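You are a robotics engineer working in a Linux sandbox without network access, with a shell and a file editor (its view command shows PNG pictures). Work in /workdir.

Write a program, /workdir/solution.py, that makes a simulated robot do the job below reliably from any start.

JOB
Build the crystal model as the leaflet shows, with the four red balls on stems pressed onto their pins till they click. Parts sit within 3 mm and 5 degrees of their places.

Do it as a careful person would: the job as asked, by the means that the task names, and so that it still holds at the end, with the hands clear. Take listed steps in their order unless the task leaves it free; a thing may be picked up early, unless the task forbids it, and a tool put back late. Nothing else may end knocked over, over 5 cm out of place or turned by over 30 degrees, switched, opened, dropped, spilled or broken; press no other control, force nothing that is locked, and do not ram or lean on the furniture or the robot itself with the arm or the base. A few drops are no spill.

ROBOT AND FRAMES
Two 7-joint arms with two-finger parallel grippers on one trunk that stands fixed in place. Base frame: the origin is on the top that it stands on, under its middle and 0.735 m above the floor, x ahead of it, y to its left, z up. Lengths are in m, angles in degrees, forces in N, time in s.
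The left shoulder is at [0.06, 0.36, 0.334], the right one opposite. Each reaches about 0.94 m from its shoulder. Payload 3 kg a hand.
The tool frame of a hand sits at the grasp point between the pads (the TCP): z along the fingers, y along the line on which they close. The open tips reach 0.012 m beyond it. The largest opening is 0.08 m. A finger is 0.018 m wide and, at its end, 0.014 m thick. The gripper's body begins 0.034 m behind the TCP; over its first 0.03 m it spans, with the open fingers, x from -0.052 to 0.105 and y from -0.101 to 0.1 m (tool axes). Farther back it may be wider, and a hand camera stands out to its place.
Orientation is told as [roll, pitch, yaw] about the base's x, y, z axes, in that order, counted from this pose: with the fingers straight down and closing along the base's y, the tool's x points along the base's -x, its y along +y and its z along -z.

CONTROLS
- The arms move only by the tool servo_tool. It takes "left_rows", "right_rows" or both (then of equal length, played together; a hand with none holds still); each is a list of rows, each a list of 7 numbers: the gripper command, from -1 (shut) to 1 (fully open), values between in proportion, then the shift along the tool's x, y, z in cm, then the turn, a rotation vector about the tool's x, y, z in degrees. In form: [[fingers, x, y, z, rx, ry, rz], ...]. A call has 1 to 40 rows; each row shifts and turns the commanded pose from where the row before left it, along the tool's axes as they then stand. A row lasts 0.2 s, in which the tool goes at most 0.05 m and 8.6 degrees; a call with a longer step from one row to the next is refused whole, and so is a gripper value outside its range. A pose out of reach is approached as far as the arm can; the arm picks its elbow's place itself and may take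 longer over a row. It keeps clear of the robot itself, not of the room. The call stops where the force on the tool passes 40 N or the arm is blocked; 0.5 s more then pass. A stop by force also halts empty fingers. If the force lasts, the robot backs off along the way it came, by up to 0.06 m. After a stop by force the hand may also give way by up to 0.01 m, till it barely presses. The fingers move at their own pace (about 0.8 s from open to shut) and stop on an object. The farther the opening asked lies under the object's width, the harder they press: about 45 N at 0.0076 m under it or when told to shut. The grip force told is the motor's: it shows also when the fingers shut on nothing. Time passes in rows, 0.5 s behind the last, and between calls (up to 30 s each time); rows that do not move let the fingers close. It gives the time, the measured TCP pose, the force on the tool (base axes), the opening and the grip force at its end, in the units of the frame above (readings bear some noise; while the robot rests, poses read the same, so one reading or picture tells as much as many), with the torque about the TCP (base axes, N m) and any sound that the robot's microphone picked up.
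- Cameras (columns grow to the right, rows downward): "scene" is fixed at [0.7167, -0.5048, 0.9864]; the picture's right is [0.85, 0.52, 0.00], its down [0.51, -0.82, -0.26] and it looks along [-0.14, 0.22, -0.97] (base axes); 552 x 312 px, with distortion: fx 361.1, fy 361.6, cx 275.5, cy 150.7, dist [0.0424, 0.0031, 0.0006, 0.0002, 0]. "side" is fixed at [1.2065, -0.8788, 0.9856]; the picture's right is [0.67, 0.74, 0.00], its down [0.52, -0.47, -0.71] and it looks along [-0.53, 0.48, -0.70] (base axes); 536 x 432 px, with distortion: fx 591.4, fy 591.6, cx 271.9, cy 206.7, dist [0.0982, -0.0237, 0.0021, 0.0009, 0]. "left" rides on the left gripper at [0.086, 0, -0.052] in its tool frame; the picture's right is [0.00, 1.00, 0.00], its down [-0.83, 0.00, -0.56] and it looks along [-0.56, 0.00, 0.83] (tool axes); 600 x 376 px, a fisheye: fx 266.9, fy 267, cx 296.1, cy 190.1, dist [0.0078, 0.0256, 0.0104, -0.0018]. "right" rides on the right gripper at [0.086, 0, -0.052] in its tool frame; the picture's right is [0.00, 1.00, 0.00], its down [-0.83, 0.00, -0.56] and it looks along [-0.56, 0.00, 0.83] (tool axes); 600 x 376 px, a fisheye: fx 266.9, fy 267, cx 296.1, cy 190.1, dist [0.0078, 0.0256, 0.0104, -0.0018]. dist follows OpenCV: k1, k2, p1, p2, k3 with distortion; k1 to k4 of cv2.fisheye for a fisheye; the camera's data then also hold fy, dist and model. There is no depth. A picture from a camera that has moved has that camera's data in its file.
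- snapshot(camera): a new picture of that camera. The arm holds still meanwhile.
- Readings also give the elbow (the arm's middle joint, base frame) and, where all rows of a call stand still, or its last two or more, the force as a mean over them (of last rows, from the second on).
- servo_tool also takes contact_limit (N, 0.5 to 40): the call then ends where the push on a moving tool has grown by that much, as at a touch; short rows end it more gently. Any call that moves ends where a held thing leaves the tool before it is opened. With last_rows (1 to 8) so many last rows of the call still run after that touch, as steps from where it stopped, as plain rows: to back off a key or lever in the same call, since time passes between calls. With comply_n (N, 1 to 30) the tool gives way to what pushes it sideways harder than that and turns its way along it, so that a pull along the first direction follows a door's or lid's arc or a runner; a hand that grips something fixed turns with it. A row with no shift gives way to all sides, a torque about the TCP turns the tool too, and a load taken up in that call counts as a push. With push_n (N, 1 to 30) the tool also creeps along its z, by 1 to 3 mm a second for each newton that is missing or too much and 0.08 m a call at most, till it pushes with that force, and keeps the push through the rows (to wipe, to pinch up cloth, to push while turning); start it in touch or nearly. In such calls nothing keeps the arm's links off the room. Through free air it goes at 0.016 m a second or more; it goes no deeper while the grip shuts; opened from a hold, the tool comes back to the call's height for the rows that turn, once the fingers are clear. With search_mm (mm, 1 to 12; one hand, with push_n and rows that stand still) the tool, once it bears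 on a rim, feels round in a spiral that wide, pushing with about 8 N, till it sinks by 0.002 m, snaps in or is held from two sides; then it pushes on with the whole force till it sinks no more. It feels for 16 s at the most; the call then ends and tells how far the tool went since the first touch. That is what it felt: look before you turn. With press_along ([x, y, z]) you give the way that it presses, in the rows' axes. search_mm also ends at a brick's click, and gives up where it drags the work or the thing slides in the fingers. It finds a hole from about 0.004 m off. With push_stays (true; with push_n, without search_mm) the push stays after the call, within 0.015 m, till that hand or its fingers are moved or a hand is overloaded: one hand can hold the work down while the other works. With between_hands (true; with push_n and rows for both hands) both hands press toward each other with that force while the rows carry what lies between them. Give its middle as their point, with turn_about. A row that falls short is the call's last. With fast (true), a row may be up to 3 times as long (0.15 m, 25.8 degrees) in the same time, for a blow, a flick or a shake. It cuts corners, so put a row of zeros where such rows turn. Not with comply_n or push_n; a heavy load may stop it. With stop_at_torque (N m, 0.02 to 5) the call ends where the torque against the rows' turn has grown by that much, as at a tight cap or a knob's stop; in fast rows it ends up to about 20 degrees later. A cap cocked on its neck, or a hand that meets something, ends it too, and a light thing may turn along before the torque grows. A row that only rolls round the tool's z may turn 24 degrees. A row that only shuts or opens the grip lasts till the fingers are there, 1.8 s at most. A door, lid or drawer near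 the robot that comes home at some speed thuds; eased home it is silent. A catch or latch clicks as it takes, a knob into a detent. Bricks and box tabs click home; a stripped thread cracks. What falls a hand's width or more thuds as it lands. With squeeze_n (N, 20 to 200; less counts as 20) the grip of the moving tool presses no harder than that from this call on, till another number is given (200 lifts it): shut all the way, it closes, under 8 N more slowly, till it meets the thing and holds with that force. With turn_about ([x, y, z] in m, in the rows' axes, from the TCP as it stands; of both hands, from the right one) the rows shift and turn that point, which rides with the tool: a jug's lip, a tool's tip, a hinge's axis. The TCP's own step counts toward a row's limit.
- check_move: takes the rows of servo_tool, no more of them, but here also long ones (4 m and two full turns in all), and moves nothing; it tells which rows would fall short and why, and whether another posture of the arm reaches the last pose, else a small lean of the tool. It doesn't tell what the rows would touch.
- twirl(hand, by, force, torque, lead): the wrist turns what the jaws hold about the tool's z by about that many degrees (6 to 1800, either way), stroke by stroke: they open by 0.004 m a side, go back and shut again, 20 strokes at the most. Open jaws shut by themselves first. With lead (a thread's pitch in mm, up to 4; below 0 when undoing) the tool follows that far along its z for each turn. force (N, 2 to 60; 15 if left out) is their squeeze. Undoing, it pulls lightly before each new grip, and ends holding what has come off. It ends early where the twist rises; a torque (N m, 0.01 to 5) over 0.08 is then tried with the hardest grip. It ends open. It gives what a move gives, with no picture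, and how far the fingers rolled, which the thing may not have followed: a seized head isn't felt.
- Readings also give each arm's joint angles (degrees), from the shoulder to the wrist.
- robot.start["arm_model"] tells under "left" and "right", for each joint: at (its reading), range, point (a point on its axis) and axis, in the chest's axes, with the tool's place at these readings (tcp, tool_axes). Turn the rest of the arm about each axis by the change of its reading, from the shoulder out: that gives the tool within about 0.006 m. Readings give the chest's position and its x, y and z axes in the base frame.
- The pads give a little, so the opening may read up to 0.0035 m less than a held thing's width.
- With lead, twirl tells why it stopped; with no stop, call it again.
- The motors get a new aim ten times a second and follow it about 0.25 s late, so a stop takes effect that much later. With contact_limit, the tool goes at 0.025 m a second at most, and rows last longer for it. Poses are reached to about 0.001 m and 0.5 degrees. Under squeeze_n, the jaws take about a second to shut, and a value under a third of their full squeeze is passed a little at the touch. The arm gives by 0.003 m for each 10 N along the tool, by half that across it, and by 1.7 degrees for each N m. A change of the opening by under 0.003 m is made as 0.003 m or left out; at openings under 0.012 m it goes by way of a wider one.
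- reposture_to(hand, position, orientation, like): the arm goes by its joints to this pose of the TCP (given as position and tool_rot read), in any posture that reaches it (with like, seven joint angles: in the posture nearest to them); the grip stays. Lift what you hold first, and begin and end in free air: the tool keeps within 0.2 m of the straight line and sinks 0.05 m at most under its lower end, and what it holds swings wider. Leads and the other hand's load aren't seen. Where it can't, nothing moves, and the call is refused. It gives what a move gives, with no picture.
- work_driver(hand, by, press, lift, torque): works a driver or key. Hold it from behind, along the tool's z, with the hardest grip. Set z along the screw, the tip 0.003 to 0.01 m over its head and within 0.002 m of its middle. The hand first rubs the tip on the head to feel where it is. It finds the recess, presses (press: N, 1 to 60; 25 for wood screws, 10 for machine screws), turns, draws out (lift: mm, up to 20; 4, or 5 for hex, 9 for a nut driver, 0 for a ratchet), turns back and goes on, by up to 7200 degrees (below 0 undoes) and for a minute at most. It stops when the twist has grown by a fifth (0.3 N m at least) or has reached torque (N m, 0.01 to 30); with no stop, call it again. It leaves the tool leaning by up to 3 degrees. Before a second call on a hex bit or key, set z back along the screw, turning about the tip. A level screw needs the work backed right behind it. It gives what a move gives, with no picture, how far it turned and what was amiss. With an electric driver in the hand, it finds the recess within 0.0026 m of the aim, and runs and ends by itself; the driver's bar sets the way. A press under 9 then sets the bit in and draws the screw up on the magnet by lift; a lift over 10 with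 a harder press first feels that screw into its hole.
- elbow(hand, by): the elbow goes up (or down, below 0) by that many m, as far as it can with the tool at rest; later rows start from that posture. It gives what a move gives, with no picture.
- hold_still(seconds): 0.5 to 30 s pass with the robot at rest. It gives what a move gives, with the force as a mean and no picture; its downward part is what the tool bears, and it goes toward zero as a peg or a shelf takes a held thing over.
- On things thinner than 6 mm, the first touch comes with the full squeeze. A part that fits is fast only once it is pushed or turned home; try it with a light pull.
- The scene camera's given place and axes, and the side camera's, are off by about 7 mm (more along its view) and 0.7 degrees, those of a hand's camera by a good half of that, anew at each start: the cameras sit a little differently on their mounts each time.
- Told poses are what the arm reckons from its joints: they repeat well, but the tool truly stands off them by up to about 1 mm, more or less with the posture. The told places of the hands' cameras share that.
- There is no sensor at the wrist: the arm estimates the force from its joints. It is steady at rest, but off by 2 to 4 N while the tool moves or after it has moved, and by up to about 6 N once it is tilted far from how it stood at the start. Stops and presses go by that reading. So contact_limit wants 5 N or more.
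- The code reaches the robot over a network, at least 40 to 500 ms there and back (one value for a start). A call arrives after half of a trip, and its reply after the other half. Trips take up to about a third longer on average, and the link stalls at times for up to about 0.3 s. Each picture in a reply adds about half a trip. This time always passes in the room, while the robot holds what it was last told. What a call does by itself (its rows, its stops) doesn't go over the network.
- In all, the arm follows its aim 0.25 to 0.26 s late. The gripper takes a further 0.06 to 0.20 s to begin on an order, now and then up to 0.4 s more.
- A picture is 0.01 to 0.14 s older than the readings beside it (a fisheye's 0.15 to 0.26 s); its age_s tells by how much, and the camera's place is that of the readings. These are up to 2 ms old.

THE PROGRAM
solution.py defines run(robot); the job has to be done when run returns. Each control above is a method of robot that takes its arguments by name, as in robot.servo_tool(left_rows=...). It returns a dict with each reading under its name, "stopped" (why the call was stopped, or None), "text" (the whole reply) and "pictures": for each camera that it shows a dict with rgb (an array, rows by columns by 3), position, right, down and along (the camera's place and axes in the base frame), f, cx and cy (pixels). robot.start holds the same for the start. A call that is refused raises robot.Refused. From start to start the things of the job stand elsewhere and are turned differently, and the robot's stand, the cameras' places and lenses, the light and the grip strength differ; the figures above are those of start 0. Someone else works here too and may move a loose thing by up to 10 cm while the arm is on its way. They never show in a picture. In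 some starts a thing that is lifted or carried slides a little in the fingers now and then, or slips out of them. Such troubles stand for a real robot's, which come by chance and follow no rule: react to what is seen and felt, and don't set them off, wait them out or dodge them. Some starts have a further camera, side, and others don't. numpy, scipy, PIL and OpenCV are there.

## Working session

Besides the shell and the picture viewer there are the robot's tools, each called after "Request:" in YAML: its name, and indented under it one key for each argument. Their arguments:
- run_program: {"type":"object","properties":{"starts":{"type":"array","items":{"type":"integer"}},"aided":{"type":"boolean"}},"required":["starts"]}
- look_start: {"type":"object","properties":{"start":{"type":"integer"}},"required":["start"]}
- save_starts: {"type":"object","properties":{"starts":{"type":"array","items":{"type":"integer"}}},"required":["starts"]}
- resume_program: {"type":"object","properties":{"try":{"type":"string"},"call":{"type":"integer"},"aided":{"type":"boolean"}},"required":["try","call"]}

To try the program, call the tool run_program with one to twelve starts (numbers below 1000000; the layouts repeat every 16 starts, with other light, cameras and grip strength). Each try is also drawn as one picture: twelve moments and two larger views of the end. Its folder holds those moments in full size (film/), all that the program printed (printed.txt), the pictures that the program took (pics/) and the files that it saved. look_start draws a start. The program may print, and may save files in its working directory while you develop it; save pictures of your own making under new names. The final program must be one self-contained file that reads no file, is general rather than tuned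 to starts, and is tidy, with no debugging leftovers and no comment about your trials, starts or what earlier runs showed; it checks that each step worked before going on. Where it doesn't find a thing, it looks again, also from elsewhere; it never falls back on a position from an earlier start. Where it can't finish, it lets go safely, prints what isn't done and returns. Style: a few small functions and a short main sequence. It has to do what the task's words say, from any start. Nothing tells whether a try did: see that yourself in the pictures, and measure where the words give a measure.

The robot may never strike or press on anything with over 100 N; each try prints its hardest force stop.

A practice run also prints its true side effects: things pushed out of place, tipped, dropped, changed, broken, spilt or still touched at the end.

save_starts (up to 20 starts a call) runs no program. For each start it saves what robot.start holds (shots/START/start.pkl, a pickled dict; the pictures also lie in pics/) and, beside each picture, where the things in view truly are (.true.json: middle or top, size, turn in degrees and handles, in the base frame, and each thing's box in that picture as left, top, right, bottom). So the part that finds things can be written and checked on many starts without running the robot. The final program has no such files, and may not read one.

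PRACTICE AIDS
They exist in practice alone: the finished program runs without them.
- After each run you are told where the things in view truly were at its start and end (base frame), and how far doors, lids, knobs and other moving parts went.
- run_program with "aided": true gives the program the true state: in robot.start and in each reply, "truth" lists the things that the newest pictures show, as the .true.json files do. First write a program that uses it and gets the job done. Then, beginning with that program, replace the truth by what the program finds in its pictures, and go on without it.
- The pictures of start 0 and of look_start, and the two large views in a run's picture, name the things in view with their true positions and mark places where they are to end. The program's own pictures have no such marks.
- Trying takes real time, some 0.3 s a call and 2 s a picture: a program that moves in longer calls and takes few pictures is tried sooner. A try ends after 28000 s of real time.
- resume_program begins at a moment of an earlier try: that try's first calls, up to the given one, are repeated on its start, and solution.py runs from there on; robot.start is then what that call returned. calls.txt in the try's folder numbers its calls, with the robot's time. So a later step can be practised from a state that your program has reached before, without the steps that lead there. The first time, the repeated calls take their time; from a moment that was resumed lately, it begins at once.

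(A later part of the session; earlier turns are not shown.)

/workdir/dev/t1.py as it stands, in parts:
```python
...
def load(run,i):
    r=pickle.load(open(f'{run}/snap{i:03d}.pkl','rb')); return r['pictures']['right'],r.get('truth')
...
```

```bash
cd /workdir && ls -la . src dev && cat src/a_head.py src/b_vision.py
```

```text
.:
total 40
drwxr-xr-x  9 agent agent 4096 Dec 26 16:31 .
drwxr-xr-x 22 root  root  4096 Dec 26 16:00 ..
drwxr-xr-x  2 agent agent 4096 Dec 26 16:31 dev
drwxr-xr-x  2 agent agent 4096 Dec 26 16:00 pics
drwxr-xr-x 11 agent agent 4096 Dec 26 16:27 runs
drwxr-xr-x 18 agent agent 4096 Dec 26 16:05 shots
-rw-r--r--  1 agent agent 2870 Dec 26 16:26 solution.py
drwxr-xr-x  2 agent agent 4096 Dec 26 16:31 src
drwxr-xr-x  3 agent agent 4096 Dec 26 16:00 start0
drwxr-xr-x  2 agent agent 4096 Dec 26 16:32 tmp

dev:
total 52
drwxr-xr-x 2 agent agent 4096 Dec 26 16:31 .
drwxr-xr-x 9 agent agent 4096 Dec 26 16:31 ..
-rw-r--r-- 1 agent agent 2802 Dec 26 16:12 cam0.py
-rw-r--r-- 1 agent agent 2234 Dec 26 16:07 common.py
-rw-r--r-- 1 agent agent 1036 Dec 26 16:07 e1.py
-rw-r--r-- 1 agent agent 1896 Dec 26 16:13 e2.py
-rw-r--r-- 1 agent agent 2825 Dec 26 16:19 e3.py
-rw-r--r-- 1 agent agent  636 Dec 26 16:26 e4.py
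-rw-r--r-- 1 agent agent 1880 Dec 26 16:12 m1.py
-rw-r--r-- 1 agent agent 1037 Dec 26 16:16 m2.py
-rw-r--r-- 1 agent agent 2498 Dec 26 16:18 m3.py
-rw-r--r-- 1 agent agent  850 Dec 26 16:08 mont.py
-rw-r--r-- 1 agent agent 1600 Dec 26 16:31 t1.py

src:
total 32
drwxr-xr-x 2 agent agent 4096 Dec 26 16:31 .
drwxr-xr-x 9 agent agent 4096 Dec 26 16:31 ..
-rw-r--r-- 1 agent agent 2558 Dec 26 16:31 a_head.py
-rw-r--r-- 1 agent agent 8888 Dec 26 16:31 b_vision.py
-rw-r--r-- 1 agent agent 8075 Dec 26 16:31 c_find.py
"""Builds the strontium titanate model of the leaflet with the right arm and its hand camera."""
from collections import namedtuple
from dataclasses import dataclass, replace

import cv2
import numpy as np
from scipy import ndimage
from scipy.optimize import least_squares
from scipy.spatial.transform import Rotation

# ---------------------------------------------------------------- the kit (metres)

UP = np.array([0.0, 0.0, 1.0])
PLATE_HALF, PLATE_TOP, TRAY_TOP = 0.089, 0.022, 0.008
ROD_RADIUS, TUBE_RADIUS, BORE_RADIUS = 0.003, 0.007, 0.004

# A part's origin is the point where it is gripped; top and foot are measured from it along its axis.
Kind = namedtuple('Kind', 'name colour radius top foot')
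GREEN = Kind('green ball', 'green', 0.0205, 0.019, -0.019)
RED = Kind('red ball', 'red', 0.0155, 0.0135, -0.0135)
BLUE = Kind('blue ball', 'blue', 0.017, 0.0415, -0.0415)
STEM = Kind('red ball on a stem', 'red', 0.0155, 0.0155, -0.074)
TUBE = Kind('spacer tube', 'white', TUBE_RADIUS, 0.014, -0.058)

# A post is a rod or pin of the base plate: its place on the plate and the height of its tip.
Post = namedtuple('Post', 'x y tip')
CENTRE = [Post(0.0, 0.0, 0.1645)]
CORNERS = [Post(0.055 * x, 0.055 * y, 0.170) for x, y in ((1, 1), (-1, 1), (1, -1), (-1, -1))]
PINS = [Post(0.055 * x, 0.055 * y, 0.034) for x, y in ((0, 1), (1, 0), (-1, 0), (0, -1))]

# The leaflet's steps 2 to 8: which parts go on which posts, and the height at which their origins end.
STEPS = [(RED, CENTRE, 0.041), (GREEN, CORNERS, 0.041), (BLUE, CENTRE, 0.096), (STEM, PINS, 0.096),
         (TUBE, CORNERS, 0.118), (RED, CENTRE, 0.151), (GREEN, CORNERS, 0.151)]


@dataclass(eq=False)
class Part:
    kind: Kind
    at: np.ndarray
    axis: np.ndarray


# ---------------------------------------------------------------- geometry

def unit(v):
    return v / (np.linalg.norm(v, axis=-1, keepdims=True) + 1e-12)


def across(axis):
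    """Two unit vectors at right angles to the axis and to each other."""
    u = unit(np.cross(axis, [0.31, 0.87, 0.39]))
    return u, np.cross(axis, u)


def around(axis, count):
    """Unit vectors evenly spread round the axis."""
    u, v = across(axis)
    angle = np.linspace(0, 2 * np.pi, count, endpoint=False)[:, None]
    return np.cos(angle) * u + np.sin(angle) * v


def on_plate(plate, x, y, z):
    """Base-frame points for coordinates on the plate, whose pose is (x, y, angle)."""
    c, s = np.cos(plate[2]), np.sin(plate[2])
    return np.stack(np.broadcast_arrays(plate[0] + c * x - s * y, plate[1] + s * x + c * y, z), -1)


# ---------------------------------------------------------------- pictures and outline fitting

# Channel mixes that are high inside a thing and low outside it. White parts have none: any edge counts.
CONTRAST = {'green': (-0.5, 1, -0.5), 'red': (1, -1.6, 0.6), 'blue': (-0.5, -0.5, 1), 'dark': (-0.3, -0.4, -0.3)}


class View:
    """A picture of the hand's fisheye camera. The mount is the shift and turn of the camera from its told seat."""

    def __init__(self, picture, mount):
        self.picture = picture
        self.rgb = picture['rgb'].astype(np.float32)
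        self.focal = np.array([picture['f'], picture['fy']])
        self.middle = np.array([picture['cx'], picture['cy']])
        self.told = Rotation.from_matrix(np.array([picture[k] for k in ('right', 'down', 'along')]).T).as_matrix()
        self.seat(mount)

    def seat(self, mount):
        self.eye = self.picture['position'] + self.told @ mount[:3]
        self.axes = self.told @ Rotation.from_rotvec(mount[3:]).as_matrix()

    def stretch(self, angle):
        return np.polyval([*self.picture['dist'][::-1], 1], angle ** 2)

    def pixel(self, points):
        local = (points - self.eye) @ self.axes
        angle = np.arctan2(np.hypot(local[..., 0], local[..., 1]), local[..., 2])
        angle = np.minimum(angle, 1.5)[..., None]
        return self.middle + self.focal * unit(local[..., :2]) * angle * self.stretch(angle)

    def ray(self, pixels):
        flat = (pixels - self.middle) / self.focal
        angle = radius = np.linalg.norm(flat, axis=-1, keepdims=True)
        for _ in range(8):
            angle = radius / self.stretch(angle)
        return np.concatenate([unit(flat) * np.sin(angle), np.cos(angle)], -1) @ self.axes.T

    def shows(self, pixels):
        """Whether pixels lie in the lens's circle and above the strip that the gripper's body covers."""
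        rows, columns = self.rgb.shape[:2]
        inside = (pixels > 3).all(-1) & (pixels < [columns - 4, rows - 14]).all(-1)
        return inside & (np.linalg.norm((pixels - self.middle) / self.focal, axis=-1) < 1.1)

    def sample(self, pixels, image=None):
        image = self.rgb if image is None else image
        where = [pixels[..., 1], pixels[..., 0]]
        if image.ndim == 2:
            return ndimage.map_coordinates(image, where, order=1, mode='nearest')
        return np.stack([self.sample(pixels, image[..., k]) for k in range(3)], -1)

    def mask(self, colour):
        r, g, b = np.moveaxis(cv2.GaussianBlur(self.rgb, (0, 0), 0.6), -1, 0)
        return {'green': (g > 1.3 * r + 4) & (g > 1.15 * b + 4), 'red': (r > 1.6 * g + 8) & (r > 1.5 * b) & (g < 1.5 * b + 12),
                'blue': (b > 1.3 * g + 6) & (b > 1.5 * r)}[colour]


# An outline is a list of pieces: points, outward normals, which of the points can be seen, and the colour inside.

def sphere_outline(centre, radius, eye, colour):
    distance = np.linalg.norm(centre - eye)
    sight = (centre - eye) / distance
    normals = around(sight, 48)
    sine = min(radius / distance, 0.9)
    return centre + radius * (normals * np.sqrt(1 - sine ** 2) - sight * sine), normals, np.ones(48, bool), colour


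def shaft_outline(part, low, high, radius, eye):
    side = unit(np.cross(part.axis, part.at - eye))
    normals = np.repeat([side, -side], 12, axis=0)
    points = part.at + np.tile(np.linspace(low, high, 12), 2)[:, None] * part.axis + radius * normals
    return points, normals, np.ones(24, bool), part.kind.colour if part.kind is BLUE else 'white'


def end_outline(part, height, eye):
    """The half of a shaft's rim that stands against the background."""
    normals = around(part.axis, 24)
    points = part.at + height * part.axis + TUBE_RADIUS * normals
    facing = np.sign(height) * (eye - points) @ part.axis > 0
    near = (unit(eye - points) * normals).sum(1) > 0
    return points, normals, facing != near, part.kind.colour if part.kind is BLUE else 'white'


def bore_outline(part, height, eye):
    normals = around(part.axis, 16)
    points = part.at + height * part.axis + BORE_RADIUS * normals
    return points, normals, np.sign(height) * unit(eye - points) @ part.axis > 0.3, 'dark'


def part_outline(part, eye):
    kind, pieces = part.kind, []
    if kind is not TUBE:
        pieces.append(sphere_outline(part.at, kind.radius, eye, kind.colour))
    if kind is STEM:
        pieces += [shaft_outline(part, kind.foot + 0.002, -0.02, 0.0066, eye), end_outline(part, kind.foot, eye)]
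    else:
        pieces += [bore_outline(part, kind.top, eye), bore_outline(part, kind.foot, eye)]
    if kind in (TUBE, BLUE):
        pieces += [shaft_outline(part, kind.foot + 0.002, kind.top - 0.002, TUBE_RADIUS, eye),
                   end_outline(part, kind.top, eye), end_outline(part, kind.foot, eye)]
    if kind is not TUBE:
        for points, _, seen, _ in pieces[1:]:
            sight = unit(points - eye)
            behind = ((points - part.at) * sight).sum(1) > (-1 if kind is BLUE else 0) * 0.018
            seen &= ~(behind & (np.linalg.norm(np.cross(part.at - eye, sight), axis=1) < kind.radius))
    return pieces


def plate_outline(plate, eye):
    """The plate against the table: a side's lower edge where that side is seen, else its upper edge."""
    pieces = []
    run = np.linspace(-0.92, 0.92, 32) * PLATE_HALF
    for x, y in ((1, 0), (0, 1), (-1, 0), (0, -1)):
        normal = on_plate((0, 0, plate[2]), x, y, 0.0)
        outside = (eye[:2] - plate[:2]) @ normal[:2] > PLATE_HALF
        points = on_plate(plate, x * PLATE_HALF + y * run, y * PLATE_HALF + x * run, 0.0 if outside else PLATE_TOP)
        pieces.append((points, np.tile(normal, (32, 1)), np.ones(32, bool), 'dark'))
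    return pieces


def edge_profiles(view, piece, reach):
    """Edge strength along the picture normals of an outline piece, out to `reach` pixels either way."""
    points, normals, seen, colour = piece
    pixels = view.pixel(points)
    ways = unit(view.pixel(points + 1e-4 * normals) - pixels)
    steps = np.arange(-reach - 1.25, reach + 1.3, 0.5)
    colours = view.sample(pixels[:, None] + ways[:, None] * steps[:, None])
    change = colours[:, :-3] - colours[:, 3:]
    strength = change @ CONTRAST[colour] if colour in CONTRAST else np.linalg.norm(change, axis=-1) * 0.6
    strength = strength / (colours.mean((1, 2))[:, None] + 60)
    return pixels, ways, seen & view.shows(pixels), strength


def find_edges(view, outline, reach):
    """For each outline point: the nearest strong edge, its normal, whether there is one, and whether it is in view."""
    found = []
    for piece in outline:
        pixels, ways, seen, strength = edge_profiles(view, piece, reach)
        offsets = (np.arange(strength.shape[1]) - (strength.shape[1] - 1) / 2) * 0.5
        best = (strength * (1 - 0.4 * (offsets / reach) ** 2))[:, 1:-1].argmax(1) + 1
        left, peak, right = (strength[np.arange(len(best)), best + k] for k in (-1, 0, 1))
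        shift = offsets[best] + 0.25 * np.clip((right - left) / np.maximum(2 * peak - left - right, 1e-6), -2, 2)
        sharp = (peak > 0.045) & (peak > 0.97 * np.maximum(left, right))
        found.append((pixels + ways * shift[:, None], ways, seen & sharp, seen))
    return [np.concatenate(column) for column in zip(*found)]


def edge_errors(view, outline, edges):
    targets, ways, found, _ = edges
    return ((view.pixel(np.concatenate([piece[0] for piece in outline])) - targets) * ways).sum(1)[found]


def fit_outline(outline_of, start, spread, views, reaches):
    """Moves the parameters until the outline lies on the pictures' edges. Gives them and the share that does."""
    values = np.array(start, float)
    for reach in reaches:
        edges = [find_edges(view, outline_of(values, view.eye), reach) for view in views]

        def errors(x):
            return [edge_errors(view, outline_of(x, view.eye), e) for view, e in zip(views, edges)]

        values = least_squares(lambda x: np.concatenate([*errors(x), (x - start) / spread]), values, loss='cauchy',
                               f_scale=reach / 4, x_scale=spread, max_nfev=12).x
    close = sum((abs(error) < 1).sum() for error in errors(values))
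    return values, close / max(sum(e[3].sum() for e in edges), 20)


def fit_part(part, views, shift=0.003, lean=0.02, reaches=(5, 3, 2)):
    """The part where the pictures show it; shift and lean tell how far it may be from the guess."""
    u, v = across(part.axis)

    def posed(x):
        return Part(part.kind, x[:3], unit(part.axis + x[3] * u + x[4] * v))

    spread = np.r_[np.broadcast_to(shift, 3), lean, lean]
    values, share = fit_outline(lambda x, eye: part_outline(posed(x), eye), np.r_[part.at, 0, 0], spread, views, reaches)
    return posed(values), share


def fit_plate(plate, views, reaches=(5, 3, 2)):
    return fit_outline(plate_outline, plate, np.array([0.003, 0.003, 0.02]), views, reaches)
```

```bash
cd /workdir && cat src/c_find.py dev/t1.py dev/common.py
```

```text
# ---------------------------------------------------------------- finding things

def table_grid(height, cell):
    """Points on a level plane over the part of the table that the arm works on."""
    x, y = np.meshgrid(np.arange(0.05, 1.1, cell), np.arange(-0.6, 0.1, cell))
    return np.stack([x, y, np.full_like(x, height)], -1)


def seen_from_above(view, grid):
    """The picture's brightness laid on the grid, and where that is seen steeply enough to be of use."""
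    pixels = view.pixel(grid)
    steep = unit(view.eye - grid)[..., 2] > 0.65
    return view.sample(pixels, view.rgb.min(-1)), view.shows(pixels) & steep


def find_plate(views):
    """The pose of the dark square plate, or None."""
    cell = 0.003
    grid = table_grid(PLATE_TOP, cell)
    dark, count = np.zeros(grid.shape[:2]), np.full(grid.shape[:2], 1e-6)
    for view in views:
        pixels = view.pixel(grid)
        seen = view.shows(pixels) & (unit(view.eye - grid)[..., 2] > 0.6)
        dark += seen * (view.sample(pixels, view.rgb[..., 0]) < 0.62 * np.percentile(view.rgb[..., 0], 85))
        count += seen
    x, y = np.meshgrid(*[np.arange(-48, 49) * cell] * 2)
    guesses = []
    for angle in np.radians(np.arange(-44, 46, 2)):
        size = abs(on_plate((0, 0, -angle), x, y, 0.0)).max(-1)
        inner, rim = size < PLATE_HALF, abs(size - PLATE_HALF - 0.007) < 0.007
        score = cv2.filter2D(dark / count, -1, inner / inner.sum() - rim / rim.sum())
        guesses.append((score.max(), *grid.reshape(-1, 3)[score.argmax(), :2], angle))
    plate, share = fit_plate(np.array(max(guesses)[1:]), views, (8, 4, 2))
    return plate if share > 0.3 else None


def blob_depths(view, colour):
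    """For each pixel, how deep it lies in a patch of the colour."""
    patches = ndimage.binary_fill_holes(view.mask(colour)).astype(np.uint8)
    return cv2.distanceTransform(patches, cv2.DIST_L2, cv2.DIST_MASK_PRECISE)


def find_spheres(views, kind):
    """Centres of all balls of a kind's colour and size that several pictures agree on."""
    depths = [blob_depths(view, kind.colour) for view in views]
    guesses = []
    for view, depth in zip(views, depths):
        for row, column in np.argwhere((depth > 6) & (depth == ndimage.maximum_filter(depth, 15))):
            ranges = kind.radius * view.focal[0] / depth[row, column] * np.linspace(0.75, 1.2, 46)
            points = view.eye + ranges[:, None] * view.ray(np.array([column, row]))
            votes = 0
            for other, other_depth in zip(views, depths):
                expected = other.focal[0] * kind.radius / np.linalg.norm(points - other.eye, axis=1)
                votes += np.maximum(1 - abs(other.sample(other.pixel(points), other_depth) / expected - 1) / 0.4, 0)
            guesses.append((votes.max(), *points[votes.argmax()]))
    centres = []
    for votes, *centre in sorted(guesses, reverse=True):
        if votes > 1.3 and 0 < centre[2] < 0.17 and all(np.linalg.norm(c - centre) > 0.02 for c in centres):
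            clear = [view for view, depth in zip(views, depths) if view.sample(view.pixel(np.array([centre])), depth) > 3]
            centre, share = fit_outline(lambda x, eye: [sphere_outline(x, kind.radius, eye, kind.colour)],
                                        np.array(centre), np.full(3, 0.01), clear, (5, 2))
            if share > 0.5:
                centres.append(centre)
    return centres


def find_standing_tubes(views):
    """Upright tubes, by the dark bore in the white ring of their tops."""
    cell, top = 0.001, TRAY_TOP + TUBE.top - TUBE.foot
    grid = table_grid(top, cell)
    ring = cv2.circle(np.zeros((13, 13), np.uint8), (6, 6), 5, 1)
    score = np.zeros(grid.shape[:2])
    for view in views:
        light, seen = seen_from_above(view, grid)
        rim = cv2.erode(light, ring)
        score += seen * cv2.dilate(np.maximum(rim - light, 0) / (rim + 60), np.ones((3, 3)))
    score = cv2.GaussianBlur(score, (0, 0), 1)
    tubes = []
    for place in grid[(score > 0.3) & (score == ndimage.maximum_filter(score, 15))]:
        near = [view for view in views if unit(view.eye - place)[2] > 0.65]
        tube, share = fit_part(Part(TUBE, place - TUBE.top * UP, UP), near, 0.002, 0.001, (3, 2))
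        print('   tube', place.round(3), score[np.linalg.norm(grid-place,axis=-1)<1e-6].round(2), round(share,2)) #DEV
        if share > 0.4:
            tubes.append(tube)
    return tubes


def matched_points(views):
    """Points in the room, from features that successive pictures share."""
    sift, points = cv2.SIFT_create(), []
    features = [sift.detectAndCompute(view.picture['rgb'], None) for view in views]
    for k in range(len(views) - 1):
        pairs = [(a.queryIdx, a.trainIdx) for a, b in cv2.BFMatcher().knnMatch(features[k][1], features[k + 1][1], k=2)
                 if a.distance < 0.8 * b.distance]
        for pair in pairs:
            one, two = (views[k + j].ray(np.array(features[k + j][0][pair[j]].pt)) for j in (0, 1))
            lengths = np.linalg.solve(np.array([one, -two, unit(np.cross(one, two)) + 1e-9]).T, views[k + 1].eye - views[k].eye)
            if lengths[0] > 0.12 and abs(lengths[2]) < 0.003 and one @ two < 0.99:
                points.append(views[k].eye + lengths[0] * one)
    return np.array(points).reshape(-1, 3)


Leaflet = namedtuple('Leaflet', 'foot axes left right length')


def find_leaflet(views, plate):
    """The leaning card near the plate: a point on its foot, its axes (along, up its slope, normal) and its extent."""
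    points = matched_points(views)
    points = points[(np.linalg.norm(points[:, :2] - plate[:2], axis=1) < 0.45) & (abs(points[:, 2] - 0.16) < 0.15)]
    best, random = [], np.random.default_rng(0)
    for _ in range(2000 if len(points) > 15 else 0):
        a, b, c = points[random.choice(len(points), 3, replace=False)]
        normal = unit(np.cross(b - a, c - a))
        inliers = points[abs((points - a) @ normal) < 0.003]
        if 0.2 < abs(normal[2]) < 0.85 and len(inliers) > len(best):
            best = inliers
    if len(best) < 15:
        return None
    middle = best.mean(0)
    normal = np.linalg.svd(best - middle)[2][2]
    normal *= np.sign(normal[2])
    along = unit(np.cross(UP, normal))
    slope = np.cross(normal, along)
    foot = middle - slope * middle[2] / slope[2]
    sideways = (best - foot) @ along
    return Leaflet(foot, np.array([along, slope, normal]), sideways.min(), sideways.max(), ((best - foot) @ slope).max())


def calibrate(views, parts, mount):
    """The camera's true seat on the hand: the one for which all pictures agree about the standing balls."""
    for reach in (4, 2):
        sights = []
        for view in views:
            view.seat(mount)
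            for index, part in enumerate(parts):
                piece = sphere_outline(part.at, part.kind.radius, view.eye, part.kind.colour)
                targets, _, found, _ = find_edges(view, [piece], reach)
                if found.sum() > 38:
                    rays = view.ray(targets[found]) @ view.axes
                    cone = least_squares(lambda n: rays @ n - 1, unit(rays.mean(0)), loss='cauchy', f_scale=6e-5).x
                    sights.append((view, index, unit(cone)))
        heights = np.array([TRAY_TOP - part.kind.foot for part in parts])

        def errors(x):
            places = x[6:].reshape(-1, 3)
            for view in views:
                view.seat(x[:6])
            misses = [np.cross(unit(places[index] - view.eye) @ view.axes, sight) / 0.001 for view, index, sight in sights]
            return np.concatenate([*misses, (places[:, 2] - heights) / 0.0004, x[:3] / 0.005, x[3:6] / 0.01])

        x = least_squares(errors, np.r_[mount, np.ravel([part.at for part in parts])], loss='soft_l1', x_scale=0.001).x
        print('   calib', len(sights), (x[:3]*1000).round(2), np.degrees(x[3:6]).round(2), np.median(abs(errors(x))).round(2)) #DEV
        mount, parts = x[:6], [replace(part, at=at) for part, at in zip(parts, x[6:].reshape(-1, 3))]
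    for view in views:
        view.seat(mount)
    return mount


import pickle,sys,time
exec(''.join(open('src/'+f).read() for f in ('a_head.py','b_vision.py','c_find.py')))
np.set_printoptions(suppress=True,linewidth=200)
def load(run,i):
    r=pickle.load(open(f'{run}/snap{i:03d}.pkl','rb')); return r['pictures']['right'],r.get('truth')
for s in sys.argv[1:]:
    run=f'runs/005_start{s}'; print('==',s)
    V=[View(load(run,i)[0],np.zeros(6)) for i in range(10)]; tr=load(run,0)[1]
    t=time.time()
    G=[Part(GREEN,c,UP) for c in find_spheres(V,GREEN)]
    Rr=find_spheres(V,RED)
    print(len(G),len(Rr),time.time()-t)
    m=calibrate(V,[g for g in G if abs(g.at[2]-0.027)<0.008]+[Part(STEM,c,UP) for c in Rr if abs(c[2]-0.082)<0.008 and c[0]<0.45],np.zeros(6)); print('t',time.time()-t)
    T=np.array([x['centre'] for x in tr])
    for k in (GREEN,RED,BLUE):
        print(k.name,[ (lambda d:(d*1000).round(1).tolist() if np.linalg.norm(d)<0.01 else c.round(3).tolist())(c-T[np.linalg.norm(T-c,axis=1).argmin()]) for c in find_spheres(V,k)])
    print('t',time.time()-t)
    print([ (lambda d:(d*1000).round(1).tolist())(c-T[np.linalg.norm(T-c,axis=1).argmin()]) for c in [p.at-0.022*UP for p in find_standing_tubes(V)]]); print('t',time.time()-t)
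    P=find_plate(V); print('plate',P[:2].round(4),np.degrees(P[2]).round(2),time.time()-t)
    print([(lambda r:((r[0]-P)[:2]*1000).round(1).tolist()+[float(round(r[1],2))])(fit_plate(P,[v])) for v in V])
    L=find_leaflet(V,P); print('leaf',L.foot.round(3),L.axes[1:].round(2).tolist(),round(L.left,3),round(L.right,3),round(L.length,3),time.time()-t)
    pickle.dump((m,P),open(f'tmp/cal{s}.pkl','wb'))
import pickle, time
import numpy as np
from scipy.spatial.transform import Rotation as Rot

DOWN = np.diag([-1.0, 1.0, -1.0])
def rot_of(rpy): return Rot.from_euler('xyz', rpy, degrees=True).as_matrix() @ DOWN
def Rz(a): return Rot.from_euler('z', a, degrees=True).as_matrix()
def Ry(a): return Rot.from_euler('y', a, degrees=True).as_matrix()
def Rx(a): return Rot.from_euler('x', a, degrees=True).as_matrix()

class Arm:
    def __init__(s, robot, hand):
        s.robot, s.hand, s.last, s.grip = robot, hand, robot.start, 1.0
    def pose(s):
        return np.array(s.last[s.hand + '_position']), rot_of(s.last[s.hand + '_tool_rot'])
    def rows(s, p1, R1, step=0.04, turn=8.0, frm=None):
        p0, R0 = frm or s.pose()
        rv = Rot.from_matrix(R0.T @ R1).as_rotvec(degrees=True)
        n = int(max(1, np.ceil(np.linalg.norm(p1 - p0) / step), np.ceil(np.linalg.norm(rv) / turn)))
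        out = []
        for i in range(n):
            R = R0 @ Rot.from_rotvec(rv * i / n, degrees=True).as_matrix()
            out.append([s.grip] + [float(v) for v in R.T @ (p1 - p0) / n * 100] + [float(v) for v in rv / n])
        return out
    def go(s, p, R=None, step=0.04, **kw):
        p = np.array(p, float)
        if R is None: R = s.pose()[1]
        rows = s.rows(p, R, step)
        t0 = time.time()
        for i in range(0, len(rows), 40):
            s.last = s.robot.servo_tool(**{s.hand + '_rows': rows[i:i + 40]}, **kw)
            if s.last['stopped']: break
        q, Q = s.pose()
        print('go', s.hand, p.round(4), 'err', ((q - p) * 1000).round(1), Rot.from_matrix(R.T @ Q).as_rotvec(degrees=True).round(2), s.last['stopped'], 'F', s.last[s.hand + '_ft_force'], 'q', s.last[s.hand + '_joint angles'], 't', s.last['t'], list(s.last.get('pictures', {})))
        return s.last
    def fingers(s, g, **kw):
        s.grip = g
        s.last = s.robot.servo_tool(**{s.hand + '_rows': [[g, 0, 0, 0, 0, 0, 0]]}, **kw)
        print('fingers', g, s.last[s.hand + '_finger_gap'], s.last[s.hand + '_gripper_force'], s.last['t'])
N = [0]
def snap(robot, cam, tag=''):
    r = robot.snapshot(camera=cam)
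    pickle.dump(r, open('snap%03d.pkl' % N[0], 'wb'))
    print('snap', N[0], cam, tag)
    N[0] += 1
    return r
```

View /workdir/start0/pics/000_side.png

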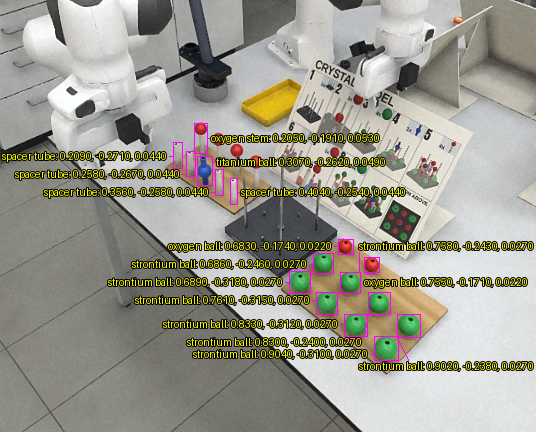

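View /workdir/start0/pics/000_scene.png

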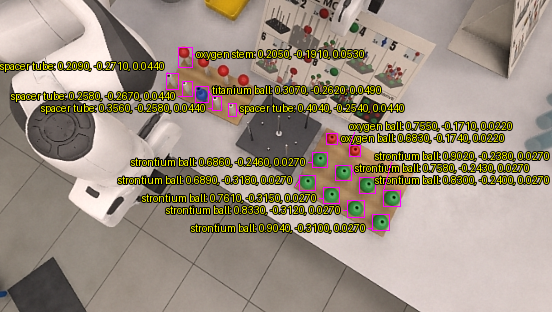

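```bash
cd /workdir && ls runs runs/005_start5 shots/5 shots/5/pics && python3 - <<'E'
import pickle,json
s=pickle.load(open('shots/5/start.pkl','rb'))
print(s.keys())
print(json.dumps(s['arm_model']['right']))
print({k:v for k,v in s.items() if k not in('arm_model','pictures','text')})
E
cat shots/5/pics/000_scene.true.json | head -c 2500
```

```text
runs:
002_start0
003_start0
004_start0
005_start12
005_start14
005_start15
005_start2
005_start5
005_start8

runs/005_start5:
calls.txt
film
film.png
pics
printed.txt
snap000.pkl
snap001.pkl
snap002.pkl
snap003.pkl
snap004.pkl
snap005.pkl
snap006.pkl
snap007.pkl
snap008.pkl
snap009.pkl
solution.py

shots/5:
pics
start.pkl

shots/5/pics:
000_left.json
000_left.png
000_left.true.json
000_right.json
000_right.png
000_right.true.json
000_scene.json
000_scene.png
000_scene.true.json
000_side.json
000_side.png
000_side.true.json
dict_keys(['stopped', 'text', 't', 'left_position', 'left_tool_rot', 'left_ft_force', 'left_ft_torque', 'left_finger_gap', 'left_gripper_force', 'left_joint angles', 'left_elbow', 'right_position', 'right_tool_rot', 'right_ft_force', 'right_ft_torque', 'right_finger_gap', 'right_gripper_force', 'right_joint angles', 'right_elbow', 'chest position', 'chest axes', 'pictures', 'arm_model'])
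{"at": [-0.95, 20.01, 1.02, 105.39, -0.44, 54.63, 0.25], "range": [[-164.0, 164.0], [-99.0, 99.0], [-164.0, 164.0], [6.0, 174.0], [-164.0, 164.0], [-33.0, 179.0], [-209.0, 119.0]], "point": [[0.06, -0.36, 0.0], [0.06, -0.36, 0.0], [0.1681, -0.3618, 0.297], [0.2456, -0.3616, 0.2687], [0.6064, -0.3606, 0.1136], [0.6064, -0.3606, 0.1136], [0.6944, -0.3602, 0.0066]], "axis": [[0.0, 0.0, 1.0], [0.0165, 0.9999, 0.0], [0.3421, -0.0057, 0.9396], [-0.0002, 1.0, 0.0061], [0.8152, 0.0037, -0.5792], [-0.0047, 1.0, -0.0002], [-0.0004, -0.0002, -1.0]], "slides": [false, false, false, false, false, false, false], "tcp": [0.6944, -0.3602, -0.0934], "tool_axes": [[-1.0, -0.0004, 0.0004], [-0.0004, 1.0, -0.0002], [-0.0004, -0.0002, -1.0]]}
{'stopped': None, 't': 0.0, 'left_position': [0.5866, -0.0052, 0.353], 'left_tool_rot': [0.0, 0.0, 0.0], 'left_ft_force': [0.0, 0.0, 0.0], 'left_ft_torque': [0.0, 0.0, 0.0], 'left_finger_gap': 0.08, 'left_gripper_force': 0.1, 'left_joint angles': [31.0, 15.6, 4.3, 94.8, -1.2, 69.7, 35.5], 'left_elbow': [0.1982, 0.27, 0.6159], 'right_position': [0.6943, -0.3601, 0.2404], 'right_tool_rot': [0.0, 0.0, 0.0], 'right_ft_force': [0.0, 0.0, 0.0], 'right_ft_torque': [0.0, 0.0, 0.0], 'right_finger_gap': 0.08, 'right_gripper_force': 0.2, 'right_joint angles': [-0.9, 20.0, 1.0, 105.4, -0.4, 54.6, 0.3], 'right_elbow': [0.2458, -0.3621, 0.603], 'chest position': [-0.0001, 0.0002, 0.3341], 'chest axes': [[1.0, 0.0, 0.0], [0.0, 1.0, 0.0], [0.0, 0.0, 1.0]]}
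{"time_s": 0.0, "things": [{"name": "strontium ball", "centre": [0.713, -0.361, 0.027], "size": [0.041, 0.041, 0.038], "yaw": -6.0, "tilt": 0, "foot_top_z": [0.008, 0.046], "box": [233, 200, 244, 212]}, {"name": "spacer tube", "centre": [0.168, -0.361, 0.044], "size": [0.014, 0.014, 0.072], "yaw": 1.0, "tilt": 0, "foot_top_z": [0.008, 0.08], "box": [373, 120, 382, 132]}, {"name": "strontium ball", "centre": [0.721, -0.29, 0.027], "size": [0.041, 0.041, 0.038], "yaw": -6.0, "tilt": 0, "foot_top_z": [0.008, 0.046], "box": [241, 220, 254, 233]}, {"name": "strontium ball", "centre": [0.785, -0.369, 0.027], "size": [0.041, 0.041, 0.038], "yaw": -6.0, "tilt": 0, "foot_top_z": [0.008, 0.046], "box": [212, 209, 225, 221]}, {"name": "spacer tube", "centre": [0.217, -0.36, 0.044], "size": [0.014, 0.014, 0.072], "yaw": 1.0, "tilt": 0, "foot_top_z": [0.008, 0.08], "box": [362, 128, 370, 138]}, {"name": "strontium ball", "centre": [0.793, -0.297, 0.027], "size": [0.041, 0.041, 0.038], "yaw": -6.0, "tilt": 0, "foot_top_z": [0.008, 0.046], "box": [220, 229, 234, 242]}, {"name": "strontium ball", "centre": [0.856, -0.377, 0.027], "size": [0.041, 0.041, 0.038], "yaw": -6.0, "tilt": 0, "foot_top_z": [0.008, 0.046], "box": [192, 218, 205, 231]}, {"name": "spacer tube", "centre": [0.315, -0.358, 0.044], "size": [0.014, 0.014, 0.072], "yaw": 1.0, "tilt": 0, "foot_top_z": [0.008, 0.08], "box": [339, 142, 345, 152]}, {"name": "strontium ball", "centre": [0.864, -0.305, 0.027], "size": [0.041, 0.041, 0.038], "yaw": -6.0, "tilt": 0, "foot_top_z": [0.008, 0.046], "box": [199, 239, 213, 252]}, {"name": "strontium ball", "centre": [0.928, -0.384, 0.027], "size": [0.041, 0.041, 0.038], "yaw": -6.0, "tilt": 0, "foot_top_z": [0.008, 0.046], "box": [170, 227, 183, 241]}, {"name": "spacer tube", "centre":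 [0.364, -0.357, 0.044], "size": [0.014, 0.014, 0.072], "yaw": 1.0, "tilt": 0, "foot_top_z": [0.008, 0.08], "box": [326, 150, 333, 160]}, {"name": "strontium ball", "centre": [0.936, -0.313, 0.027], "size": [0.041, 0.041, 0.038], "yaw": -6.0, "tilt": 0, "foot_top_z": [0.008, 0.046], "box": [177, 248, 192, 262]}, {"name": "oxygen ball", "centre": [0.729, -0.218, 0.022], "size": [0.031, 0.031, 0.027], "yaw": -6.0, "tilt": 0, "foot_top_z": [0.008, 0.035], "box": [252, 242, 262, 253]}, {"name": "oxygen ball", "centre": [0.8, -0.226, 0.022], "size": [0.031, 0.031, 0.027], "yaw": -6.0, "tilt": 0, "foot_top_z": [0.008, 0.035], "box": [230, 252, 241, 262]}, {"name": "titanium ball", "centre": [0.
```

```bash
cd /workdir && python3 - <<'E'
import pickle,json,glob,numpy as np
np.set_printoptions(suppress=True,linewidth=200)
for f in sorted(glob.glob('tmp/cal*.pkl')):
    m,P=pickle.load(open(f,'rb')); print(f,P.round(3))
for s in range(16):
    T=json.load(open(f'shots/{s}/pics/000_scene.true.json'))['things']
    G=np.array([t['centre'] for t in T if t['name'].startswith('stront')]); r=np.hypot(G[:,0]-.06,G[:,1]+.36); o=np.argsort(-r)
    U=np.array([t['centre'] for t in T if t['name'].startswith('spacer')]); ru=np.hypot(U[:,0]-.06,U[:,1]+.36)
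    S=np.array([t['centre'] for t in T if 'stem' in t['name']]); rs=np.hypot(S[:,0]-.06,S[:,1]+.36) if len(S) else [0]
    print(s,len(T),'far',[(G[i,:2].tolist(),float(r[i].round(3))) for i in o[:2]],'tube',U[ru.argmin(),:2],ru.min().round(3),'stem',S[:,:2].tolist() if len(S) else None,np.round(rs,3))
E
```

```text
tmp/cal14.pkl [ 0.55  -0.242  0.   ]
tmp/cal2.pkl [ 0.551 -0.241 -0.005]
tmp/cal5.pkl [ 0.549 -0.241 -0.001]
0 16 far [([0.902, -0.238], 0.851), ([0.904, -0.31], 0.845)] tube [ 0.209 -0.271] 0.174 stem [[0.205, -0.191]] [0.223]
1 16 far [([0.901, -0.296], 0.843), ([0.903, -0.368], 0.843)] tube [ 0.185 -0.326] 0.13 stem [[0.176, -0.247]] [0.162]
2 16 far [([0.932, -0.265], 0.877), ([0.931, -0.337], 0.871)] tube [ 0.187 -0.35 ] 0.127 stem [[0.159, -0.275]] [0.13]
3 16 far [([0.915, -0.204], 0.869), ([0.918, -0.276], 0.862)] tube [ 0.171 -0.261] 0.149 stem [[0.193, -0.184]] [0.221]
4 16 far [([0.925, -0.268], 0.87), ([0.921, -0.34], 0.861)] tube [ 0.204 -0.291] 0.16 stem [[0.218, -0.212]] [0.216]
5 16 far [([0.936, -0.313], 0.877), ([0.928, -0.384], 0.868)] tube [ 0.168 -0.361] 0.108 stem [[0.17, -0.28]] [0.136]
6 16 far [([0.926, -0.324], 0.867), ([0.901, -0.392], 0.842)] tube [ 0.225 -0.349] 0.165 stem [[0.191, -0.277]] [0.155]
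7 16 far [([0.939, -0.229], 0.889), ([0.936, -0.301], 0.878)] tube [ 0.168 -0.322] 0.114 stem [[0.179, -0.242]] [0.168]
8 16 far [([0.934, -0.318], 0.875), ([0.919, -0.247], 0.866)] tube [ 0.219 -0.245] 0.196 stem [[0.214, -0.166]] [0.248]
9 16 far [([0.937, -0.382], 0.877), ([0.932, -0.31], 0.873)] tube [ 0.176 -0.263] 0.151 stem [[0.211, -0.191]] [0.227]
10 16 far [([0.914, -0.293], 0.857), ([0.916, -0.365], 0.856)] tube [ 0.17  -0.274] 0.14 stem [[0.206, -0.203]] [0.214]
11 16 far [([0.933, -0.295], 0.875), ([0.923, -0.224], 0.874)] tube [ 0.199 -0.3  ] 0.151 stem [[0.171, -0.225]] [0.175]
12 16 far [([0.945, -0.319], 0.886), ([0.92, -0.387], 0.86)] tube [ 0.193 -0.278] 0.156 stem [[0.23, -0.207]] [0.229]
13 16 far [([0.906, -0.374], 0.846), ([0.904, -0.302], 0.846)] tube [ 0.211 -0.268] 0.177 stem [[0.217, -0.188]] [0.233]
14 16 far [([0.946, -0.29], 0.889), ([0.922, -0.222], 0.873)] tube [ 0.219 -0.251] 0.193 stem [[0.216, -0.171]] [0.245]
15 16 far [([0.956, -0.346], 0.896), ([0.948, -0.275], 0.892)] tube [ 0.205 -0.361] 0.145 stem [[0.212, -0.282]] [0.171]
```

```bash
cd /workdir && cat dev/mont.py | head -20; ls runs/003_start0/pics | head -50 | tr '\n' ' '; echo; ls runs/004_start0/pics | tr '\n' ' '; cat dev/e3.py
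```

```text
import sys, cv2, numpy as np
def montage(files, out, cols=2, scale=1.0, crop=None):
    ims=[]
    for f in files:
        im=cv2.imread(f) if isinstance(f,str) else f
        if crop: im=im[crop[1]:crop[3],crop[0]:crop[2]]
        im=cv2.resize(im,None,fx=scale,fy=scale,interpolation=cv2.INTER_CUBIC if scale>1 else cv2.INTER_AREA)
        if isinstance(f,str): cv2.putText(im,f.split('/')[-1][:-4],(4,14),0,0.5,(0,255,255),1)
        ims.append(im)
    H=max(i.shape[0] for i in ims); W=max(i.shape[1] for i in ims)
    ims=[cv2.copyMakeBorder(i,0,H-i.shape[0],0,W-i.shape[1],0) for i in ims]
    while len(ims)%cols: ims.append(np.zeros((H,W,3),np.uint8))
    cv2.imwrite(out,np.vstack([np.hstack(ims[r:r+cols]) for r in range(0,len(ims),cols)]))
if __name__=='__main__':
    montage(sys.argv[4:],sys.argv[1],int(sys.argv[2]),float(sys.argv[3]))
000_left.json 000_left.png 000_right.json 000_right.png 000_scene.json 000_scene.png 000_side.json 000_side.png 006_left.json 006_left.png 008_left.json 008_left.png 011_left.json 011_left.png 013_left.json 013_left.png 015_left.json 015_left.png 019_left.json 019_left.png 025_right.json 025_right.png 028_right.json 028_right.png 030_right.json 030_right.png 035_right.json 035_right.png 038_right.json 038_right.png 041_right.json 041_right.png 047_right.json 047_right.png 050_right.json 050_right.png 052_right.json 052_right.png 054_right.json 054_right.png 058_right.json 058_right.png 060_side.json 060_side.png 062_right.json 062_right.png 065_right.json 065_right.png 067_right.json 067_right.png 
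000_left.json 000_left.png 000_right.json 000_right.png 000_scene.json 000_scene.png 000_side.json 000_side.png 040_right.json 040_right.png 042_right.json 042_right.png 045_right.json 045_right.png 047_right.json 047_right.png 049_right.json 049_right.png 051_right.json 051_right.png 054_right.json 054_right.png 056_right.json 056_right.png 058_side.json 058_side.png 076_right.json 076_right.png 085_right.json 085_right.png 091_right.json 091_right.png 094_right.json 094_right.png 096_right.json 096_right.png 098_right.json 098_right.png 100_right.json 100_right.png 104_right.json 104_right.png 106_right.json 106_right.png 109_right.json 109_right.png 111_right.json 111_right.png def brief(r, tag):
    l = r.last
    print(tag, l['right_position'], l['right_tool_rot'], 'F', l['right_ft_force'], l.get('right_mean force'), 'gap', l['right_finger_gap'], l['stopped'], {k: v for k, v in l.items() if not k.startswith(('left', 'right', 'chest', 'text', 'pict', 'truth', 'stopped'))})
def raw(r, rows, **kw):
    r.last = r.robot.servo_tool(right_rows=[[r.grip] + list(x) for x in rows], **kw); brief(r, str(rows[0]) + 'x%d' % len(rows))
Z = [0] * 6
def run(robot):
    r = Arm(robot, 'right'); l = Arm(robot, 'left')
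    l.go([0.40, 0.25, 0.45], DOWN)
    r.go([0.45, -0.26, 0.30], Rz(0) @ DOWN); brief(r, 'arr')
    for k in range(2): raw(r, [Z])
    r.last = robot.hold_still(seconds=2); brief(r, 'hold')
    for d in (0.03, 0.03, 0.03, -0.03, -0.03, -0.03, 0.1, -0.1, 1, -1, 1, -1):
        raw(r, [[0, d, 0, 0, 0, 0]])
    for d in (1, -1, 1, -1):
        raw(r, [[0, d, 0, 0, 0, 0], Z, Z, Z, Z, Z])
    for d in (1, -1, 1, -1):
        raw(r, [[0, d / 5, 0, 0, 0, 0]] * 5)
    for d in (1, -1, 1, -1):
        raw(r, [[0, d * 4, 0, 0, 0, 0]] * 3)
    G = Rz(45) @ DOWN
    r.fingers(0.2)
    r.go([0.395, -0.174, 0.25], G); r.go([0.395, -0.174, 0.14], G); snap(robot, 'right')
    r.go([0.395, -0.174, 0.083], G, contact_limit=10); snap(robot, 'right')
    r.fingers(-1); brief(r, 'shut'); snap(robot, 'right')
    r.go([0.395, -0.174, 0.12], G, step=0.01); snap(robot, 'right')
    r.go([0.395, -0.174, 0.27], G); snap(robot, 'right')
    r.go([0.550, -0.2945, 0.27], G); snap(robot, 'right')
    r.go([0.550, -0.2945, 0.19], G); snap(robot, 'right')
    r.go([0.550, -0.2945, 0.115], G, contact_limit=8); snap(robot, 'right'); snap(robot, 'side')
    for k in range(14):
        raw(r, [[0, 0, 0.2, 0, 0, 0], Z, Z])
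        if r.last['right_ft_force'][2] > 28 or r.last['stopped']: break
    snap(robot, 'right')
    for k in range(7):
        raw(r, [[0, 0, -0.2, 0, 0, 0], Z, Z])
        if r.last['right_ft_force'][2] < -4 or r.last['stopped']: break
    r.fingers(0.1); brief(r, 'open'); snap(robot, 'right')
    r.go([0.550, -0.2945, 0.25], G)
    r.fingers(-0.1)
    r.go([0.404, -0.254, 0.25], DOWN); r.go([0.404, -0.254, 0.13], DOWN); snap(robot, 'right')
    r.go([0.404, -0.254, 0.066], DOWN, contact_limit=10); snap(robot, 'right')
    r.fingers(-1); brief(r, 'shut'); snap(robot, 'right')
    r.go([0.404, -0.254, 0.11], DOWN, step=0.01); snap(robot, 'right')
    r.go([0.404, -0.254, 0.25], DOWN); snap(robot, 'right')
    r.go([0.6047, -0.2942, 0.25], DOWN); r.go([0.6047, -0.2942, 0.235], DOWN); snap(robot, 'right')
    r.go([0.6047, -0.2942, 0.145], DOWN, contact_limit=8, step=0.005); brief(r, 'thread'); snap(robot, 'right')
    if not r.last['stopped']:
        r.fingers(-0.2); brief(r, 'open'); snap(robot, 'right')
    r.go([0.6047, -0.2942, 0.25], DOWN); snap(robot, 'right')
```

```bash
cd /workdir && python3 dev/mont.py tmp/m.png 2 1.0 runs/003_start0/pics/052_right.png runs/003_start0/pics/054_right.png runs/004_start0/pics/051_right.png runs/004_start0/pics/054_right.png runs/004_start0/pics/098_right.png runs/004_start0/pics/104_right.png
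```

```text
(no output)
```

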